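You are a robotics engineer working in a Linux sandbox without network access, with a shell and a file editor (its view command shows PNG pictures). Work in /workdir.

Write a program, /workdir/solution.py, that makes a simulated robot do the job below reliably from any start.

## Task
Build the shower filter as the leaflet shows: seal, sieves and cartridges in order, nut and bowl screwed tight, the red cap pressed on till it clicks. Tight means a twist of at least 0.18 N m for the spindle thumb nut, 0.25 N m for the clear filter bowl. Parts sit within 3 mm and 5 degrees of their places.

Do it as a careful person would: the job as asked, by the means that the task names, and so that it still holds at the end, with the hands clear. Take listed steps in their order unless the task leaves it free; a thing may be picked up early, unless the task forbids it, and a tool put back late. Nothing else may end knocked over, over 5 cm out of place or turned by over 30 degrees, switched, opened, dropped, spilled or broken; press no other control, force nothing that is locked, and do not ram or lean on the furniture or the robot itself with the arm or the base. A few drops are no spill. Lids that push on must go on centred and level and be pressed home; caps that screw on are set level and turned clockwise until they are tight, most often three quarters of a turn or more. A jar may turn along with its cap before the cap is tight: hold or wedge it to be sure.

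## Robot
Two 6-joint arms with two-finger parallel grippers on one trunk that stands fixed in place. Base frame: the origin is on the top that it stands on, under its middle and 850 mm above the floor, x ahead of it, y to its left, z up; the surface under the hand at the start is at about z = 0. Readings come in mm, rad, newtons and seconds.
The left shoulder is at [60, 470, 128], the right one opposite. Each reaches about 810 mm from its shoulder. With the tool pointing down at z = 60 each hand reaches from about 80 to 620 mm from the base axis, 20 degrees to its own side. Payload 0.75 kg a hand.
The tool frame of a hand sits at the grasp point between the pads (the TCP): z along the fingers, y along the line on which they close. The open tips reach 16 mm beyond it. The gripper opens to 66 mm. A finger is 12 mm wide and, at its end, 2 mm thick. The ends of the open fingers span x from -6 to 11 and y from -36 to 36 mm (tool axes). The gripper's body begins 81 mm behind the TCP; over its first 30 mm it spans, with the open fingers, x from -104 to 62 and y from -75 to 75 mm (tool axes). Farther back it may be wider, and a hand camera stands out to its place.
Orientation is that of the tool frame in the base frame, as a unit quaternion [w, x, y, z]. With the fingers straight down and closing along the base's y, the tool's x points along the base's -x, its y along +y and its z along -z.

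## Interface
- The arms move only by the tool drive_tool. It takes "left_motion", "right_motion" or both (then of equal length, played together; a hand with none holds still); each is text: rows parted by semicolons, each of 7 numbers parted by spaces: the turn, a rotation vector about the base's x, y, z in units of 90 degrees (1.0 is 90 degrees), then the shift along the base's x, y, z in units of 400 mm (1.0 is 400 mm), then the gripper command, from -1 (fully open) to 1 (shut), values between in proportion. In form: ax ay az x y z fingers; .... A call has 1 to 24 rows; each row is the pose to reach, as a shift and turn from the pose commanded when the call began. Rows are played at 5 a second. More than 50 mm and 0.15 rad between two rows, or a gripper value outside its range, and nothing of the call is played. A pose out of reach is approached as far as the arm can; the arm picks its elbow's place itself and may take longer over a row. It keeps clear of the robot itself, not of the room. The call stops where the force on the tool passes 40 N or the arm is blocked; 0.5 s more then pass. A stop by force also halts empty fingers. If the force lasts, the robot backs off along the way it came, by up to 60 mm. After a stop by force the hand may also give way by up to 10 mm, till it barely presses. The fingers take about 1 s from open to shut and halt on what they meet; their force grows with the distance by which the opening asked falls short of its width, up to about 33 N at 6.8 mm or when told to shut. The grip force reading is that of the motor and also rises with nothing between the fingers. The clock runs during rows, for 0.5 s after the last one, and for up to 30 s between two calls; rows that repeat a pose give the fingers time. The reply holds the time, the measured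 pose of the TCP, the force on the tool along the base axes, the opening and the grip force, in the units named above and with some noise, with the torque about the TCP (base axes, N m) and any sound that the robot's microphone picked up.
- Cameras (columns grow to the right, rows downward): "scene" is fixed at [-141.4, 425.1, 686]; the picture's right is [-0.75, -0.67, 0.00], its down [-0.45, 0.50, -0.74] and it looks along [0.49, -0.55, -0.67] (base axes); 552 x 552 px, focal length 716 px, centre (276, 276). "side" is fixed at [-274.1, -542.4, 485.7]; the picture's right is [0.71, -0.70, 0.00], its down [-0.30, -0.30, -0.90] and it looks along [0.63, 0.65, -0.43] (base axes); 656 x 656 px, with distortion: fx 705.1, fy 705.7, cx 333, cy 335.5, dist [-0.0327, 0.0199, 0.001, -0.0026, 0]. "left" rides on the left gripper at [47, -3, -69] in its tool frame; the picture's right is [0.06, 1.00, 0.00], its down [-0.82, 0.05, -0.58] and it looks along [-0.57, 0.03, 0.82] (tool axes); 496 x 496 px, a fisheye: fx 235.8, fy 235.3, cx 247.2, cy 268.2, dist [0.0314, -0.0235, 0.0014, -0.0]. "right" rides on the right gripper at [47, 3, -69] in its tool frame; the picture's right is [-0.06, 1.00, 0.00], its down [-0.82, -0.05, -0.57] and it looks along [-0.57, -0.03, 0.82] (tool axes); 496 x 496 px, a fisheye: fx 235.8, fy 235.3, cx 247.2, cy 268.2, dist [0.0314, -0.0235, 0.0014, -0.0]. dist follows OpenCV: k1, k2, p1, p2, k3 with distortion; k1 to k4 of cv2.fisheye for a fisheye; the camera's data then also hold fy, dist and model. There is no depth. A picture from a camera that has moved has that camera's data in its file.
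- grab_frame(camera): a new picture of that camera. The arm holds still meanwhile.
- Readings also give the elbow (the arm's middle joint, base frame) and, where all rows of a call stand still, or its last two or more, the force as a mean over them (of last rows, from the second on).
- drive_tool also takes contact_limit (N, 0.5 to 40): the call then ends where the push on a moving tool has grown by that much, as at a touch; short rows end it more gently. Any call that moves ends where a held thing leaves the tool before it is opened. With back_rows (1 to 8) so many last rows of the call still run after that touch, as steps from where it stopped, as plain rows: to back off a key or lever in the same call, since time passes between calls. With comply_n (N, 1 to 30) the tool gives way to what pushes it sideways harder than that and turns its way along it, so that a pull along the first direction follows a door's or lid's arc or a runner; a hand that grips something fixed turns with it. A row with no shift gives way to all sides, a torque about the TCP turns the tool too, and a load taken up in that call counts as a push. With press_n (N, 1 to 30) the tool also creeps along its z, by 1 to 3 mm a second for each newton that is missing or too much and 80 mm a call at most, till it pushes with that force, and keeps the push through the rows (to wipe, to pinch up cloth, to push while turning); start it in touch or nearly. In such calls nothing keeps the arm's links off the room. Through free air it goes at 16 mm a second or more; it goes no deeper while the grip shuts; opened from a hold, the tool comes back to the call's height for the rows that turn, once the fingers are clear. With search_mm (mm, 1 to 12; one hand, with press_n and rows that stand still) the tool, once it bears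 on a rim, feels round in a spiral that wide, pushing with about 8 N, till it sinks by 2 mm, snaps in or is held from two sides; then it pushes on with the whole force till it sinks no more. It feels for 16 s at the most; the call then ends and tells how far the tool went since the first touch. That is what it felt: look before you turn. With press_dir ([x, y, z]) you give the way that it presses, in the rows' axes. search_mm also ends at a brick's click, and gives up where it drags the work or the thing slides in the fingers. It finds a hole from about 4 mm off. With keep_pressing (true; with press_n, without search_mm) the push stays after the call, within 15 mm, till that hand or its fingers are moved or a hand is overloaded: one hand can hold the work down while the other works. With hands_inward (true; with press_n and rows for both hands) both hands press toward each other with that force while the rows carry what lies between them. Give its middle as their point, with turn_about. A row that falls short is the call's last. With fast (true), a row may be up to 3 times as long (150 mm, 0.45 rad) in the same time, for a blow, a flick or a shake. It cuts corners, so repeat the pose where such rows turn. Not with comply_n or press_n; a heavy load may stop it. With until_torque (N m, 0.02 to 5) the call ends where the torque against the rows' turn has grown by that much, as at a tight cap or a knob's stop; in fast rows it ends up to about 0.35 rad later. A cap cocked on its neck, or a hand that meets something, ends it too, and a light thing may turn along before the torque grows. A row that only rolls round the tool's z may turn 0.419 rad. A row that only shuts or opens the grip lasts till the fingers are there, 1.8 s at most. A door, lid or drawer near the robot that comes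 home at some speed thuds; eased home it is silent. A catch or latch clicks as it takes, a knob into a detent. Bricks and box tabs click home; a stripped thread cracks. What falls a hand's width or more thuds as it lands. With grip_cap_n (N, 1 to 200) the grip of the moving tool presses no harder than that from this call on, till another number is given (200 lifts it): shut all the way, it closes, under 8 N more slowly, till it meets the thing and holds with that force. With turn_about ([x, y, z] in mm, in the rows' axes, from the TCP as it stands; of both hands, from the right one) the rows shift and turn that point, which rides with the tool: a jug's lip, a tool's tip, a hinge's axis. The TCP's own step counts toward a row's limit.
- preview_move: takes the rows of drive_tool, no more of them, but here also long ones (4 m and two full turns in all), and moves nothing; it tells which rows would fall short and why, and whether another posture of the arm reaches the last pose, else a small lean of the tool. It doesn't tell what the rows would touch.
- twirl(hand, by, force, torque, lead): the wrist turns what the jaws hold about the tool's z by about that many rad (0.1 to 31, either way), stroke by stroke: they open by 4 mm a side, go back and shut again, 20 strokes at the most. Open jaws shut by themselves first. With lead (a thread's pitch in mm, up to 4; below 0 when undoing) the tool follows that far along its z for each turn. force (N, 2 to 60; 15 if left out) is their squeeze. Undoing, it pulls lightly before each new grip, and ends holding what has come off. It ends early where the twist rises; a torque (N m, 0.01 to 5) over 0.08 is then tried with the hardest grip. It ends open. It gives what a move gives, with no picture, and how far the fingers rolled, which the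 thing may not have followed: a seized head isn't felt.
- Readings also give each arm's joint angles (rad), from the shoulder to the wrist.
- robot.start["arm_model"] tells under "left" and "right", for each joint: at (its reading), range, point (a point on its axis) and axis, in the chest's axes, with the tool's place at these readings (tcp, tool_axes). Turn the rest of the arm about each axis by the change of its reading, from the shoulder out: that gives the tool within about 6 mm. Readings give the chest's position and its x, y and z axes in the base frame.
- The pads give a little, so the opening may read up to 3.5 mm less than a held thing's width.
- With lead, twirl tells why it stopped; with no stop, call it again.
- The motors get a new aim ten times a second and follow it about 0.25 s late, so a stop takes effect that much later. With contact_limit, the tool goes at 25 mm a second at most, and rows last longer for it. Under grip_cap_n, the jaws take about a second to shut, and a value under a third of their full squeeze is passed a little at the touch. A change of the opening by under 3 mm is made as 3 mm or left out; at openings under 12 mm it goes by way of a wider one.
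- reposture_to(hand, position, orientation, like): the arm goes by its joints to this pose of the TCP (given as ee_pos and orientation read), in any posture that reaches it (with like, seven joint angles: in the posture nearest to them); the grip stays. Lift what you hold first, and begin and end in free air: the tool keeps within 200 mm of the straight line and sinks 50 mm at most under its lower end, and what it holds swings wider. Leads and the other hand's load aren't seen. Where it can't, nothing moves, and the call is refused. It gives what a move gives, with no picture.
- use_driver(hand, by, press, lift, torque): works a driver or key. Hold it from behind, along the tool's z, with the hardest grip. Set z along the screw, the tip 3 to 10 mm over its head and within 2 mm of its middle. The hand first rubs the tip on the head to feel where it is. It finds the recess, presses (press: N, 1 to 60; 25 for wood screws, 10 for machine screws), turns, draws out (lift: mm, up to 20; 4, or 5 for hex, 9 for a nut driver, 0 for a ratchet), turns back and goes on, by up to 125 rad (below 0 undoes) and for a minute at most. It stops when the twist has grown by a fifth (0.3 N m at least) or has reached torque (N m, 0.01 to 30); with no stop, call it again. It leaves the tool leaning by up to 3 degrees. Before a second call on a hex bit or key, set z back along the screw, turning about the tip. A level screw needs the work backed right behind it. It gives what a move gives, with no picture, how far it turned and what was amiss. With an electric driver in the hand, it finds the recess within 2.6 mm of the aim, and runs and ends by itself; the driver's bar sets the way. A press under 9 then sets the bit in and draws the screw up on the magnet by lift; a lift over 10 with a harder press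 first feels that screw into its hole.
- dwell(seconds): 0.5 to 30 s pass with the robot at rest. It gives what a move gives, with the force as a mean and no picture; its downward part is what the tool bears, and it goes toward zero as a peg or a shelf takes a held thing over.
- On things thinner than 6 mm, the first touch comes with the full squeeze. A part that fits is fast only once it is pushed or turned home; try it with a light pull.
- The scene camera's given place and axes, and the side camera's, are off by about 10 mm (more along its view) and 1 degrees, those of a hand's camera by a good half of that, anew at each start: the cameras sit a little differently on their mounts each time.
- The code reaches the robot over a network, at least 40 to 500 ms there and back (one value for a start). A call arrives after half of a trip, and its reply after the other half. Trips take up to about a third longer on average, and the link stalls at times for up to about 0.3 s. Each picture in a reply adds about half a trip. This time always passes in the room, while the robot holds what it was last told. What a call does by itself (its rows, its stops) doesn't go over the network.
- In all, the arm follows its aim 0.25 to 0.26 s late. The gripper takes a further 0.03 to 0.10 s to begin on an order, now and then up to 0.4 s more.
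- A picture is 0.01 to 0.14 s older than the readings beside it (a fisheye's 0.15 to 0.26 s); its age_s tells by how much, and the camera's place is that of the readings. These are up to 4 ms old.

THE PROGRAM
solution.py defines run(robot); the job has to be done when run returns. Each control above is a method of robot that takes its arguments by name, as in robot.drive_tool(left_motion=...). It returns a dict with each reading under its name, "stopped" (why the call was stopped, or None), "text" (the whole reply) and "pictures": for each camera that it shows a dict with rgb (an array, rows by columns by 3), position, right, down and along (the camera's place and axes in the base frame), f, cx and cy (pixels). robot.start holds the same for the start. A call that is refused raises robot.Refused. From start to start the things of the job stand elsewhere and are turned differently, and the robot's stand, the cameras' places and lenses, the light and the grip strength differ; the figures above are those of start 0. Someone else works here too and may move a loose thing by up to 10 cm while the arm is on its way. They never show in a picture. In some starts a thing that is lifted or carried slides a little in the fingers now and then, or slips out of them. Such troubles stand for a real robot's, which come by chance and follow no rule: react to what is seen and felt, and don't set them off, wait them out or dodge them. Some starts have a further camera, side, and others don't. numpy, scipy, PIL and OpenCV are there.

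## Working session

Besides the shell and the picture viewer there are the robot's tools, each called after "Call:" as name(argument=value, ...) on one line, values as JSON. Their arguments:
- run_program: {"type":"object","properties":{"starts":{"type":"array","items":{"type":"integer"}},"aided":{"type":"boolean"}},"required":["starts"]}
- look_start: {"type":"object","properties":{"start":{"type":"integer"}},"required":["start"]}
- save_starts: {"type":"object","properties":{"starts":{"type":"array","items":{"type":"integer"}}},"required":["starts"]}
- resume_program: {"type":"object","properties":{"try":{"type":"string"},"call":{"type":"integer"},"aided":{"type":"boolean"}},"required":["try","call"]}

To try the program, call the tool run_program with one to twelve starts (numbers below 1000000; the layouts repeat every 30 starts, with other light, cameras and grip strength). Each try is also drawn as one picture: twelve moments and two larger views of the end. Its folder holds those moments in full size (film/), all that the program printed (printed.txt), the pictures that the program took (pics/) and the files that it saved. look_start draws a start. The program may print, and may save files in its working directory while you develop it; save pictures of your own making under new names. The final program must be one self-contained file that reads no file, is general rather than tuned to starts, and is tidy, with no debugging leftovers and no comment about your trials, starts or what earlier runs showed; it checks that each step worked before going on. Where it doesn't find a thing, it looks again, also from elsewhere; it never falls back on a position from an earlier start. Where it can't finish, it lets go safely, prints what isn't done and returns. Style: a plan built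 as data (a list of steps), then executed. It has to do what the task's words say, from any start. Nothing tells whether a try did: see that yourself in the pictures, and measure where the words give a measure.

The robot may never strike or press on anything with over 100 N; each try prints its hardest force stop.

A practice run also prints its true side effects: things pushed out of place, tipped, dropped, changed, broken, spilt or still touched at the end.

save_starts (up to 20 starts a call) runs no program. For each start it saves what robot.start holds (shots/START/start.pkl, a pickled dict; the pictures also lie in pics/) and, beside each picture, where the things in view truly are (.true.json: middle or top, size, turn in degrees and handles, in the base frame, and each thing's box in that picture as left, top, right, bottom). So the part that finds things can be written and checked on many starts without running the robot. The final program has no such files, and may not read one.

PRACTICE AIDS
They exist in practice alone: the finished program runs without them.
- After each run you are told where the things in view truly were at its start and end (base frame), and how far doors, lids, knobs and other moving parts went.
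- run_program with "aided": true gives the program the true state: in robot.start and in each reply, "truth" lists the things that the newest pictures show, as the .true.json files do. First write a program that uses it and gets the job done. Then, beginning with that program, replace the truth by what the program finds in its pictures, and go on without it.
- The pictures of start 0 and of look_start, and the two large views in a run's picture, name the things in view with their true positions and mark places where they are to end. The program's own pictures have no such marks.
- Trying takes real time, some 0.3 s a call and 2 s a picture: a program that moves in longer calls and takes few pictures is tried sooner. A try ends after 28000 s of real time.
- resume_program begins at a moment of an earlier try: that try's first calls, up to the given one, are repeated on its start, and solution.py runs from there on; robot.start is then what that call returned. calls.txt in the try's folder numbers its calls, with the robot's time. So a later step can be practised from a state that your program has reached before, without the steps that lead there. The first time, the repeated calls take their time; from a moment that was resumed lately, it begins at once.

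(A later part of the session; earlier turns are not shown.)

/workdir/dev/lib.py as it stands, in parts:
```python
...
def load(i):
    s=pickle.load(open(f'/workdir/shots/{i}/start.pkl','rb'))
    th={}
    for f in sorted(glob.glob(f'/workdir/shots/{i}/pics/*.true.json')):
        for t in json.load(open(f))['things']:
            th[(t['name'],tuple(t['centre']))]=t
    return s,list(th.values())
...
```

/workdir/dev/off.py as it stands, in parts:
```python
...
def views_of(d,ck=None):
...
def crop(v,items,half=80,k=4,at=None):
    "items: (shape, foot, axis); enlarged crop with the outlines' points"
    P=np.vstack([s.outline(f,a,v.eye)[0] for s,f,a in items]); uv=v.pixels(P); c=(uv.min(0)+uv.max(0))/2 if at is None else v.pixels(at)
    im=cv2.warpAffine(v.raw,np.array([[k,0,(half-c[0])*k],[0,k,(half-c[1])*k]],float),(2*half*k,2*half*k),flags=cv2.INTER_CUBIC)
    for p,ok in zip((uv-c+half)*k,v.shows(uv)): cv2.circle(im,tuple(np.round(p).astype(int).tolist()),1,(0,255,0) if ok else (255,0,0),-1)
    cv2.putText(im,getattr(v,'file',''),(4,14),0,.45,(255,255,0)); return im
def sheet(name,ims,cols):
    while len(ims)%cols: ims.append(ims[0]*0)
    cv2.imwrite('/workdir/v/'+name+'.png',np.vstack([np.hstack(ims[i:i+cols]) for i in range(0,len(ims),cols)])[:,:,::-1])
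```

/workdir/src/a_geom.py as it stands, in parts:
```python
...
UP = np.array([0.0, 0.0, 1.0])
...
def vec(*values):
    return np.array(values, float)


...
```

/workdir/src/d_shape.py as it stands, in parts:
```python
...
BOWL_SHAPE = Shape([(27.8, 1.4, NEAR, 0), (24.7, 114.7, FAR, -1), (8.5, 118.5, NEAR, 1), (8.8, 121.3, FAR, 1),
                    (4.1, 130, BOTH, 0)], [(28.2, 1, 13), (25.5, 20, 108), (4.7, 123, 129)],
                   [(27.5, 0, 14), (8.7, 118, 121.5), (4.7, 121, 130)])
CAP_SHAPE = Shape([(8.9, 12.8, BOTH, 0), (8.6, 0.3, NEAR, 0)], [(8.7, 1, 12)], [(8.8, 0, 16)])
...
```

```bash
cd /workdir && sed -n '/STEP screw the nut tight 0/,/rolled/p' runs/036_start9/out.txt | cut -c1-200; sed -n '/STEP set the red cap on the bowl 0/,$p' runs/036_start9/out.txt | cut -c1-170; python3 - <<'E'
import pickle
L=pickle.load(open('runs/036_start9/log.pkl','rb'))
for i in range(594,625):
    n,kw,o=L[i]; print(i,n,[k for k in kw],o.get('t'),o.get('left_ee_pos'),o.get('left_joint angles'),o.get('right_ee_pos'), kw.get('like',''))
E
sed -n 596,606p runs/036_start9/calls.txt
```

```text
STEP screw the nut tight 0
   head [201.9 -27.5   0.7] moved [-0.1  0.   0.7] 0.59
  450 l holding, ports -109 [ 2.1  2.5 -0.7] F [-0.8  1.  -0.1] M [-3. 14.  2.] w 20.2 32.9  
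   head [201.8 -26.9  -0.7] moved [-0.   0.6 -0.7] 0.47
  461 r rolled 2.39 [ 1.1 -0.2 -0.9] F [-0.6 -1.6  1.1] M [ 5. -6.  2.] w 24.4 10.1  
STEP set the red cap on the bowl 0
   find filter head 0.62 [200.6 -23.1   0. ] 6
   find red cap 0.87 [ 241.3 -253.2    4. ] 2
  close up red cap [ 242.7 -252.7    0. ] [ 1.4  0.5 -4. ] 0.78
  787 r down [-0.1  0.7 -0.1] F [0.2 0.3 1.8] M [-9. -3. -8.] w 33.9 0.1  
  789 r shut [0.8 1.2 0.6] F [-0.9  1.5 -0.7] M [-11.  -9.  -7.] w 16.8 16.1  
   in hand [12.5  0.6 14.7] change [ 0.3  0.6 -5.7] [-0.9  0.2  0.7] 1.0 16.8
  swing 1.1102230246251565e-16
   in hand [12.1  0.5 15.9] change [-0.3 -0.1  1.1] [-1.1 -0.1  0.8] 0.73 16.8
   head [200.7 -27.9   0.1] moved [ 0.1 -4.8  0.1] 0.53
   in hand [12.1  0.5 16.1] change [-0.   0.1  0.2] [-0.4 -0.2  0.3] 0.63 16.8
   head [200.8 -27.9   0.2] moved [ 0.  -0.   0.2] 0.48
  off [-0.  -0.  -1.6] tilt [ 0.5  0.1 57.3]
  808 r depth 1 [-0.1 -0.3  1.1] F [-0.4 -0.3  1.5] M [-11.  -1. -10.] w 16.8 16.3  
  809 r depth 4 [-0.1  0.3  2.2] F [-1.1  0.   6.1] M [-15.   7.  -9.] w 16.8 17.2  
   in hand [12.6  0.6 13.9] change [ 0.4  0.1 -2.2] [ 2.3  0.5 -1.7] 0.72 16.8
   head [199.2 -26.4   0.4] moved [-1.5  1.5  0.4] 0.49
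  off [ 0.4 -3.   1. ] tilt [-2.2 -1.6 57.2]
   in hand [12.7  0.7 13.5] change [ 0.2  0.  -0.4] [ 0.3  0.1 -0.2] 0.81 16.8
   head [199.2 -26.3   0.5] moved [-0.   0.1  0.5] 0.5
  off [-0.8 -0.5 -0.1] tilt [-0.2 -0.2 57.3]
   in hand [12.7  0.6 13.6] change [ 0.  -0.1  0.1] [-0.4  0.1  0.2] 0.81 16.8
   head [199.2 -26.2   0.6] moved [-0.   0.1  0.6] 0.51
  off [-0.1 -0.3 -0.7] tilt [-0.   0.4 57.3]
  829 r depth 1 [ 0.5 -0.1  1.1] F [-1.3  0.3  4.9] M [-15.   9.  -6.] w 16.8 16.5  
  830 r depth 4 [0.3 0.7 3.7] F [ 0.3 -1.6  7.5] M [-17.   7.  -8.] w 16.8 16.9  
   in hand [12.8  0.7 13.4] change [ 0.   0.1 -0.2] [-0.1 -0.2  0. ] 0.73 16.8
   head [199.2 -26.3   0.4] moved [-0.  -0.1  0.4] 0.49
  off [-0.2 -0.3 -0.1] tilt [ 0.2 -0.  57.3]
  837 r depth 1 [0.4 0.1 1. ] F [-0.2  0.3  5.5] M [-15.   8. -10.] w 16.8 16.4  
  838 r depth 4 [0.7 0.8 3.9] F [-0.2 -0.7  8.1] M [-18.  10.  -5.] w 16.8 16.3  
   in hand [13.2  0.6 12.9] change [ 0.4 -0.  -0.5] [-2.   0.3  1.5] 0.77 16.8
   head [199.3 -26.4   0.5] moved [ 0.1 -0.1  0.5] 0.51
  off [-0.8 -0.2 -0.4] tilt [ 1.3  2.  57.2]
   in hand [12.9  0.5 14. ] change [-0.2 -0.1  1.1] [-1.4 -0.2  1.1] 0.68 16.8
   head [200.7 -28.1   0.2] moved [ 1.4 -1.7  0.2] 0.5
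  off [-0.6  1.7 -2.1] tilt [ 1.2  1.5 57.3]
   in hand [13.1  0.6 13.1] change [ 0.2  0.1 -0.9] [ 1.1 -0.2 -0.8] 0.71 16.8
   head [200.6 -28.1   0.3] moved [-0.1 -0.   0.3] 0.49
  off [ 0.  -0.9  0.4] tilt [-0.6 -1.1 57.3]
   in hand [13.4  0.6 11.9] change [ 0.3  0.  -1.2] [ 1.   0.4 -0.8] 0.83 16.8
   head [200.6 -28.1   0.2] moved [ 0.  -0.   0.2] 0.49
  off [-0.7 -0.6  1.4] tilt [-1.2 -0.9 57.3]
  863 r depth 1 [-0.  -0.2  2.1] F [0.8 1.3 2.1] M [-12.   1.  -5.] w 16.8 16.2  
  864 r depth 4 [0.8 0.4 4.9] F [-0.5 -1.1  5.8] M [-17.   9.  -6.] w 16.8 16.4  
   in hand [13.2  0.7 12.9] change [-0.2  0.   1. ] [-1.1 -0.1  0.9] 0.72 16.8
   head [200.5 -27.7   0.5] moved [-0.1  0.4  0.5] 0.49
  off [ 0.7  0.4 -0.3] tilt [ 0.7  0.9 57.3]
   in hand [13.4  0.6 11.9] change [ 0.2 -0.1 -1. ] [ 0.9  0.2 -0.7] 0.71 16.8
   head [200.6 -28.2   0.1] moved [ 0.1 -0.5  0.1] 0.5
  off [-0.4 -0.2  0.3] tilt [-0.9 -0.7 57.3]
  882 r depth 1 [0.3 0.2 1.6] F [-0.6  0.7  4.1] M [-17.   4.  -6.] w 16.8 16.3  
  883 r depth 4 [0.8 0.6 4.6] F [-0.4 -0.9  5.7] M [-18.   5.  -5.] w 16.8 16.6  
   in hand [13.2  0.6 13.1] change [-0.2 -0.   1.2] [-1.3  0.   1. ] 0.75 16.8
   head [200.6 -28.1   0.2] moved [0.1 0.1 0.2] 0.51
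  off [ 0.7  0.5 -0.8] tilt [ 0.9  1.5 57.3]
   in hand [13.3  0.6 12.7] change [ 0.1  0.  -0.4] [ 0.6  0.1 -0.5] 0.74 16.8
   head [200.6 -28.1   0.3] moved [-0.   0.1  0.3] 0.49
  off [ 0.1 -0.6 -0.5] tilt [-0.6 -0.7 57.3]
  895 r depth 1 [0.6 0.1 2.1] F [0.5 1.4 3.4] M [-12.   3.  -4.] w 16.8 17.4  
  896 r depth 4 [0.9 0.5 4.4] F [-0.8 -0.8  7.7] M [-17.  10.  -8.] w 16.8 17.0  
   in hand [13.5  0.8 11.7] change [ 0.3  0.2 -1. ] [ 0.5 -1.1 -0.4] 0.79 16.8
   head [200.6 -28.1   0.2] moved [ 0.  -0.1  0.2] 0.5
  off [-0.8 -0.8 -1.3] tilt [ 0.5 -0.9 57.3]
   in hand [13.2  0.7 13. ] change [-0.3 -0.1  1.4] [-1.3  0.4  1. ] 0.76 16.8
   head [200.6 -28.2   0.2] moved [ 0.  -0.   0.2] 0.53
  off [ 1.   0.6 -2.3] tilt [ 0.8  1.7 57.3]
   in hand [13.2  0.6 12.9] change [ 0.  -0.1 -0.1] [ 0.3  0.7 -0.2] 0.67 16.8
   head [200.6 -28.1   0.3] moved [-0.1  0.1  0.3] 0.5
  off [ 0.3 -0.3  0.1] tilt [-0.8  0.2 57.3]
  918 r depth 1 [0.  0.2 1. ] F [-0.1  0.6  3.4] M [-16.   0.  -7.] w 16.8 16.5  
  919 r depth 4 [0.6 1.2 3.9] F [-1.5  0.5  7.8] M [-17.  10.  -9.] w 16.8 16.6  
   in hand [13.5  0.6 12.8] change [ 0.2  0.  -0.1] [-1.6 -0.4  1.3] 0.69 16.8
   head [200.7 -28.1   0.2] moved [ 0.1 -0.1  0.2] 0.47
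  off [-0.6 -0.1  0.6] tilt [ 1.7  1.4 57.3]
  928 r depth 1 [ 0.2 -0.4  1.5] F [0.5 1.  3.2] M [-11.   1.  -9.] w 16.8 16.1  
  929 r depth 4 [1.  0.7 3.7] F [-0.7  1.3  7.4] M [-16.   4.  -9.] w 16.8 16.6  
   in hand [13.6  0.7 12.2] change [ 0.1  0.1 -0.5] [ 0.5 -0.8 -0.4] 0.83 16.8
   head [200.7 -28.1   0.2] moved [ 0.1 -0.   0.2] 0.49
  off [ 0.3 -0.5 -0.1] tilt [ 0.2 -1.2 57.3]
  936 r depth 1 [-0.3  0.1  1.4] F [0.5 1.7 3.1] M [-10.   4.  -7.] w 16.8 16.7  
  937 r depth 4 [-0.1  1.2  3.9] F [0.5 0.6 7.7] M [-16.   6. -10.] w 16.8 16.4  
   in hand [13.9  0.6 11.7] change [ 0.3 -0.1 -0.5] [-0.8  0.8  0.7] 0.74 16.8
   head [200.6 -27.7   0.5] moved [-0.2  0.4  0.5] 0.47
  off [-0.7 -0.9 -0.8] tilt [ 0.2  1.3 57.3]
   in hand [13.7  0.5 12.4] change [-0.2 -0.1  0.8] [-0.7 -0.1  0.7] 0.68 16.8
   head [200.5 -27.8   0.5] moved [-0.  -0.1  0.5] 0.49
  off [ 0.1  0.1 -0.5] tilt [ 0.5  0.9 57.3]
  951 r depth 1 [ 1.1 -0.1  0.9] F [-1.2  0.3  4.6] M [-13.   4.  -7.] w 16.8 16.5  
  952 r depth 4 [1.  0.7 3.6] F [-0.2  0.4  9.6] M [-18.   7.  -6.] w 16.8 16.9  
MISHAP the red cap does not go on
STEP set the red cap on the bowl 1
   head [199.8 -26.    1. ] moved [-0.8  1.8  1. ] 0.57
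  sits red cap [ 0.5 -0.4 -3.4] [ 0.4 -0.3 57.3] 0.52 [np.float64(0.0), np.float64(0.0)]
   truth filter head [200.0, -27.0, 71.0] [0.0, 142.0] yaw -113.0 tilt 0 
   truth red vent cap [247.0, -250.0, 12.0] [4.0, 20.0] yaw -95.0 tilt 0 
   find filter head 0.58 [200.3 -23.2   0. ] 6
   find red cap 0.91 [ 249.1 -247.3    0. ] 2
  close up red cap [ 247.2 -248.2    4. ] [-2.  -0.9  4. ] 0.83
  985 r down [-0.5  1.3  0. ] F [0.2 1.  2.9] M [-10.  -9.  -8.] w 33.9 0.0  
  987 r shut [-0.8  1.7  0.1] F [-0.2  0.   0.2] M [-9. -7. -6.] w 17.1 16.7  
   in hand [12.2  0.6 18.4] change [ 1.7  0.6 -2.6] [-2.  -0.1  1.4] 1.0 17.1
  swing 1.1102230246251565e-16
   in hand [12.3  0.6 17.7] change [ 0.1  0.1 -0.6] [ 0.8 -0.5 -0.6] 0.68 17.1
   head [200.8 -27.5   0.2] moved [ 0.5 -4.3  0.2] 0.49
   in hand [11.9  0.5 19.9] change [-0.4 -0.2  2.1] [-2.1  0.2  1.5] 0.61 17.1
   head [199.3 -26.1   0.4] moved [-1.5  1.4  0.4] 0.5
  off [ 3.1 -0.2 -2.1] tilt [ 1.6  2.1 57.2]
   in hand [12.2  0.6 18.3] change [ 0.4  0.1 -1.6] [ 1.4 -0.2 -1. ] 0.78 17.1
   head [200.7 -27.8   0.1] moved [ 1.4 -1.7  0.1] 0.49
  off [-2.5  0.7  1.4] tilt [-0.6 -1.6 57.3]
   in hand [11.9  0.4 20.4] change [-0.4 -0.2  2.1] [-1.7  2.6  1.3] 0.62 17.1
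   head [200.7 -27.9   0.3] moved [-0.1 -0.1  0.3] 0.48
  off [ 1.2  1.2 -1. ] tilt [-0.5  3.3 57.2]
   in hand [11.9  0.5 18.6] change [ 0.   0.1 -1.8] [ 2.5 -2.6 -1.9] 0.73 17.1
   head [200.7 -28.    0.3] moved [ 0.  -0.1  0.3] 0.49
  off [-0.5 -1.   1.4] tilt [-0.1 -4.3 57.1]
  1026 r depth 1 [-0.1 -0.9  1.1] F [0.1 0.9 2.2] M [-16.   1.  -6.] w 17.1 16.0  
  1027 r depth 4 [ 0.9 -0.3  4. ] F [-0.3 -0.4  5.2] M [-12.   9.  -4.] w 17.1 16.3  
  1028 r depth 7 [1.  0.4 6.7] F [ 0.9 -0.4  8.1] M [-13.   4.  -4.] w 17.1 16.1  
   in hand [18.7  0.6 28.8] change [ 6.8  0.1 10.3] [ 0.9  0.3 -0.6] 0.44 17.1
   head [200.7 -27.9   0.4] moved [-0.   0.1  0.4] 0.5
  off [ -0.   -0.1 -12.6] tilt [-1.  -0.5 57.3]
  1037 r depth 1 [-0.1 -0.  -0.7] F [-0.9 -2.1 -3.2] M [11. -3.  8.] w 17.1 15.5  
  1038 r depth 4 [-0.   0.5 -0.7] F [1.2 5.  1.5] M [-9.  4. -7.] w 17.1 16.3  
  1039 r depth 7 [-0.  -0.1  0.5] F [0.7 4.7 1.4] M [-11.   4.  -7.] w 17.1 15.7  
HEARD 1041 thud
   head [199.8 -26.    1. ] moved [-0.9  1.8  1. ] 0.57
  sits red cap [-0.4 -0.3 -3. ] [ 1.2 -0.1 57.3] 0.5 [np.float64(0.0), np.float64(0.0)]
   truth filter head [200.0, -27.0, 71.0] [0.0, 142.0] yaw -113.0 tilt 0 
   truth red vent cap [230.0, -74.0, 8.0] [0.0, 16.0] yaw -34.0 tilt 0 
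MISHAP the check shows that it has not worked
STEP set the red cap on the bowl 2
   head [199.7 -26.3   1. ] moved [-0.1 -0.3  1. ] 0.61
  sits red cap [-0.   0.2 -3.1] [ 0.1  1.2 57.3] 0.39 [np.float64(0.0), np.float64(0.0)]
   truth filter head [200.0, -27.0, 71.0] [0.0, 142.0] yaw -113.0 tilt 0 
   truth red vent cap [230.0, -74.0, 8.0] [0.0, 16.0] yaw -34.0 tilt 0 
   find filter head 0.61 [200.4 -22.9   0. ] 6
   find red cap 0.86 [231.2 -71.5   0. ] 3
   find filter head 0.56 [200.3 -25.8   0. ] 6
   find red cap 0.9 [231.3 -74.3   4. ] 2
  close up red cap [230.9 -73.9   0. ] [-0.4  0.4 -4. ] 0.69
  1075 r down [0.2 0.4 0.1] F [ 0.7 -0.3  2.3] M [-5.  9. 11.] w 33.9 0.1  
  1077 r shut [ 0.2  0.3 -0.1] F [-0.6 -1.4  0.1] M [2. 4. 3.] w 17.1 16.4  
   in hand [11.1  0.5 20.9] change [0.3 0.5 0.5] [-1.2  1.2  0.8] 0.71 17.1
  swing 1.1102230246251565e-16
   in hand [11.3  0.7 20.4] change [ 0.2  0.2 -0.5] [-0.8 -2.1  0.6] 0.66 17.1
   head [199.3 -25.9   0.4] moved [-1.1 -0.1  0.4] 0.5
   in hand [11.2  0.6 21.2] change [-0.2 -0.1  0.7] [-0.7  0.7  0.5] 0.63 17.1
   head [199.4 -26.    0.4] moved [ 0.1 -0.1  0.4] 0.48
  off [-0.1  0.3 -0.7] tilt [ 0.2  1.3 57.3]
  1096 r depth 1 [0.8 0.2 0.5] F [ 0.1 -0.3  2.9] M [-9.  2. -7.] w 17.1 15.7  
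  1097 r depth 4 [-0.4  0.2 -1. ] F [-0.7 -1.6  0.6] M [ 9. -5.  9.] w 17.1 16.6  
  1098 r depth 7 [-0.2  0.3 -0.1] F [-0.4  1.1  1.7] M [-10.   5.  -7.] w 17.1 16.0  
   head [199.9 -26.2   0.9] moved [ 0.5 -0.1  0.9] 0.61
  sits red cap [-0.1 -0.2  0.8] [ 0.3  0.2 57.3] 0.72 [np.float64(0.82), np.float64(0.88)]
   truth filter head [200.0, -27.0, 71.0] [0.0, 142.0] yaw -113.0 tilt 0 
   truth red vent cap [200.0, -27.0, 165.0] [157.0, 173.0] yaw -97.0 tilt 0 
CHECKPOINT s12 1106
STEP press the red cap till it clicks 0
   head [200.  -26.5   0.9] moved [ 0.1 -0.4  0.9] 0.54
  1121 r press 0 [ 0.4  0.1 -0.8] F [2.4 7.7 1.9] M [-14.   8.   0.] w 0.0 26.5  
  1122 r press 2 [ 0.2 -0.2 -2.1] F [2.4 7.5 2.5] M [-13.   6.   1.] w 0.0 26.2  
  1123 r press 4 [ 0.2 -0.  -2.2] F [1.8 4.6 7.8] M [-18.   7.   2.] w 0.0 25.6  
  1124 r press 6 [ 0.3 -0.1 -2.3] F [ 1.1  3.2 15.6] M [-31.  12.  -2.] w 0.0 25.7  
  1125 r press 8 [ 0.3  0.1 -2.2] F [ 1.8  1.3 15.8] M [-30.   9.  -4.] w 0.0 25.7  
  1126 r press 10 [ 0.3  0.2 -2.2] F [ 0.6 -1.1 15.6] M [-13.   1.  -1.] w 0.0 25.6  
  1127 r press 12 [ 0.2 -0.2 -2.3] F [ 1.8  1.1 18.1] M [-27.   6.  -4.] w 0.0 25.2  
  1128 r press 14 [ 0.1 -0.1 -2.3] F [ 0.4  1.1 19.4] M [-36.   8.   2.] w 0.0 25.6  
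  1129 r press 16 [ 0.  -0.5 -2.4] F [-0.2  0.3 20.5] M [-32.   6.  -1.] w 0.0 25.9  
  1130 r press 18 [ 0.  -0.5 -2.3] F [-1.2 -5.8 16. ] M [-3. -1.  2.] w 0.0 25.8  
HEARD 1131 snap
  1131 r press 20 [ 0.2 -0.5 -2.8] F [-0.6 -4.1 21.6] M [-23.   6.   0.] w 0.0 25.6  snap
   head [199.8 -26.1   1. ] moved [-0.2  0.5  1. ] 0.63
  sits red cap [-0.1 -0.1  1.1] [-0.5  0.1 57.3] 0.92 [np.float64(0.83), np.float64(0.87)]
   truth filter head [200.0, -26.0, 71.0] [0.0, 142.0] yaw -113.0 tilt 0 
   truth red vent cap [200.0, -26.0, 164.0] [156.0, 172.0] yaw -97.0 tilt 0 
CHECKPOINT s13 1138
594 drive_tool ['right_motion'] 959.9 [218.5, 21.8, 23.8] [0.965, 0.41, 0.0, 2.033, 1.485, 0.681, -2.15] [204.0, -30.4, 144.8] 
595 drive_tool ['right_motion'] 961.7 [218.5, 21.8, 23.8] [0.965, 0.41, 0.0, 2.033, 1.485, 0.681, -2.15] [203.5, -29.9, 185.7] 
596 drive_tool ['left_motion'] 962.5 [218.5, 21.8, 23.8] [0.965, 0.41, 0.0, 2.033, 1.485, 0.681, -2.15] [203.7, -30.0, 186.1] 
597 drive_tool ['left_motion'] 964.1 [218.2, 22.2, 23.1] [0.965, 0.41, 0.0, 2.033, 1.48, 0.681, -2.15] [203.6, -29.6, 186.8] 
598 drive_tool ['left_motion'] 966.0 [224.1, 40.2, 62.6] [0.881, 0.326, 0.0, 2.105, 1.569, 0.827, -2.241] [203.8, -29.5, 187.8] 
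599 drive_tool ['right_motion'] 966.9 [224.1, 40.9, 63.1] [0.878, 0.326, 0.0, 2.107, 1.571, 0.833, -2.244] [203.9, -29.5, 188.0] 
600 drive_tool ['right_motion'] 968.3 [224.0, 41.1, 63.2] [0.878, 0.326, 0.0, 2.108, 1.571, 0.833, -2.244] [203.9, -29.5, 188.0] 
601 drive_tool ['right_motion'] 970.1 [223.9, 41.3, 63.4] [0.878, 0.325, 0.0, 2.108, 1.571, 0.834, -2.244] [203.0, -29.9, 236.0] 
602 reposture_to ['hand', 'position', 'orientation', 'like'] 970.9 [223.9, 41.4, 63.5] [0.878, 0.325, 0.0, 2.108, 1.571, 0.834, -2.244] [202.7, -29.8, 236.5] [1.2713851428494347, 0.37487823022158867, 0.0, 0.9846096284371841, -0.03257755477649351, 1.7693964695340294, -0.8374416599063887]
603 drive_tool ['left_motion'] 972.5 [264.5, 13.0, 33.4] [0.761, 0.721, 0.0, 1.676, 1.424, 1.288, -2.478] [202.8, -30.2, 236.6] 
604 drive_tool ['right_motion'] 973.3 [264.7, 12.9, 33.4] [0.761, 0.721, 0.0, 1.677, 1.426, 1.286, -2.478] [202.8, -30.1, 236.7] 
605 drive_tool ['right_motion'] 974.7 [264.5, 13.1, 33.3] [0.761, 0.721, 0.0, 1.679, 1.426, 1.286, -2.478] [202.6, -30.4, 236.9] 
606 drive_tool ['right_motion'] 976.5 [264.4, 13.2, 33.3] [0.761, 0.719, 0.0, 1.679, 1.426, 1.286, -2.478] [201.6, -30.8, 282.5] 
607 reposture_to ['hand', 'position', 'orientation', 'like'] 977.3 [264.3, 13.3, 33.3] [0.761, 0.719, 0.0, 1.681, 1.426, 1.286, -2.478] [201.1, -30.4, 283.4] [1.2718704319112104, 0.4407950117372228, 0.0, 0.716503232991161, -0.030400413942725947, 1.9743395659078649, -0.845441636759246]
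608 drive_tool ['left_motion'] 978.1 [263.8, 14.0, 33.0] [0.761, 0.719, 0.0, 1.681, 1.422, 1.285, -2.47] [201.1, -30.4, 283.3] 
609 drive_tool ['left_motion'] 979.5 [263.5, 14.4, 32.9] [0.761, 0.717, 0.0, 1.681, 1.417, 1.285, -2.466] [201.1, -30.5, 283.1] 
610 drive_tool ['left_motion'] 981.6 [222.8, 37.7, 77.0] [0.888, 0.291, 0.0, 2.105, 1.564, 0.822, -2.208] [201.1, -30.5, 282.9] 
611 reposture_to ['hand', 'position', 'orientation', 'like'] 984.4 [154.7, 78.5, 175.4] [1.4, -0.164, 0.0, 2.046, -0.206, 0.703, 0.396] [201.2, -30.5, 283.2] [1.4028741537127454, -0.1964286921970921, 0.0, 2.0330241805765583, -0.21123644022864002, 0.6974962629188561, 0.4010494954574494]
612 reposture_to ['hand', 'position', 'orientation', 'like'] 985.2 [154.3, 78.4, 175.5] [1.4, -0.166, 0.0, 2.046, -0.204, 0.702, 0.396] [201.2, -30.5, 283.3] [1.3973757839916487, -0.18180932689560145, 0.0, 2.0410730773263808, -0.19945760064315318, 0.7044079629901541, 0.39204964026221484]
613 drive_tool ['right_motion'] 989.0 [154.2, 79.0, 174.9] [1.4, -0.166, 0.0, 2.049, -0.202, 0.702, 0.396] [131.2, -110.9, 180.0] 
614 dwell ['seconds'] 990.1 [154.0, 79.2, 174.9] [1.4, -0.166, 0.0, 2.049, -0.202, 0.702, 0.396] [131.2, -111.1, 179.9] 
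615 grab_frame ['camera'] None None None None 
616 dwell ['seconds'] 991.3 [154.0, 79.3, 174.8] [1.4, -0.166, 0.0, 2.049, -0.202, 0.702, 0.396] [131.0, -111.0, 179.8] 
617 grab_frame ['camera'] None None None None 
618 drive_tool ['right_motion'] 994.2 [154.0, 79.5, 174.7] [1.4, -0.168, 0.0, 2.051, -0.202, 0.7, 0.396] [193.6, -238.8, 198.1] 
619 dwell ['seconds'] 995.3 [153.9, 79.5, 174.6] [1.4, -0.168, 0.0, 2.051, -0.202, 0.7, 0.396] [193.7, -238.6, 198.4] 
620 grab_frame ['camera'] None None None None 
621 drive_tool ['right_motion'] 997.7 [153.9, 79.6, 174.6] [1.4, -0.168, 0.0, 2.051, -0.202, 0.7, 0.396] [235.0, -173.4, 150.2] 
622 dwell ['seconds'] 998.8 [153.9, 79.7, 174.7] [1.4, -0.168, 0.0, 2.051, -0.202, 0.7, 0.396] [235.0, -173.6, 149.8] 
623 grab_frame ['camera'] None None None None 
624 drive_tool ['right_motion'] 1002.0 [153.9, 79.7, 174.7] [1.4, -0.168, 0.0, 2.053, -0.202, 0.7, 0.396] [234.5, -172.6, 126.1] 
596 962.5 s drive_tool
597 964.1 s drive_tool
598 966.0 s drive_tool
599 966.9 s drive_tool
600 968.3 s drive_tool
601 970.1 s drive_tool
602 970.9 s reposture_to
603 972.5 s drive_tool
604 973.3 s drive_tool
605 974.7 s drive_tool
606 976.5 s drive_tool
```

```bash
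cd /workdir/dev && cat > t1.py <<'E'
from off import *
j,V,L=views_of('/workdir/runs/036_start9')
ims=[]
for lo,hi,foot in ((820,829,(12.7,.6,13.6)),(1020,1026,(11.9,.5,18.6)),(1029,1037,(18.7,.6,28.8)),(1089,1096,(11.2,.6,21.2))):
    vs=[v for v in V if lo<=v.call<=hi][-2:]; vs[1].facing=vs[0]
    f=vs[0].tcp+vs[0].tool@np.array(foot)
    for v in vs: ims.append(crop(v,[(CAP_SHAPE,f,UP),(BOWL_SHAPE,vec(199.4,-26.1,35.5),UP)],50,4,at=vec(199.4,-26,168)))
    print([ (t['centre'],t['tilt']) for v in vs for t in v.truth if 'cap' in t['name'] or 'bowl' in t['name']],f)
sheet('a',ims,4)
E
python3 t1.py; cd ..; for s in 0 5 9 11; do echo start $s; grep -h "STEP\|depth 1 " runs/036_start$s/out.txt | awk '/STEP/{if(n)printf("%s=%d ",k,n); k=$4 $5; n=0} /depth/{n++} END{print ""}'; done
```

```text
[([200.0, -27.0, 100.0], 0), ([201.0, -26.0, 176.0], 2), ([200.0, -27.0, 100.0], 0), ([201.0, -26.0, 175.0], 2)] [199.15 -26.43 168.32]
[([200.0, -27.0, 100.0], 0), ([201.0, -30.0, 178.0], 5), ([200.0, -27.0, 100.0], 0), ([201.0, -30.0, 177.0], 5)] [200.27 -28.95 170.39]
[([200.0, -27.0, 100.0], 0), ([202.0, -28.0, 176.0], 3), ([200.0, -27.0, 100.0], 0), ([202.0, -29.0, 176.0], 3)] [200.64 -27.99 156.45]
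[([200.0, -27.0, 100.0], 0), ([200.0, -27.0, 177.0], 3), ([200.0, -27.0, 100.0], 0), ([200.0, -27.0, 177.0], 3)] [199.32 -25.7  168.21]
start 0
lowersieve=2 whitecartridge=1 blackcartridge=1 orangecartridge=1 uppersieve=2 nuton=1 redcap=1 
start 5
lowersieve=1 whitecartridge=1 blackcartridge=1 orangecartridge=1 uppersieve=1 nuton=1 redcap=1 
start 9
lowersieve=1 whitecartridge=1 blackcartridge=1 orangecartridge=1 uppersieve=1 nuton=2 redcap=10 redcap=2 redcap=1 
start 11
lowersieve=1 whitecartridge=1 blackcartridge=1 orangecartridge=1 uppersieve=1 nuton=1 redcap=1 
```

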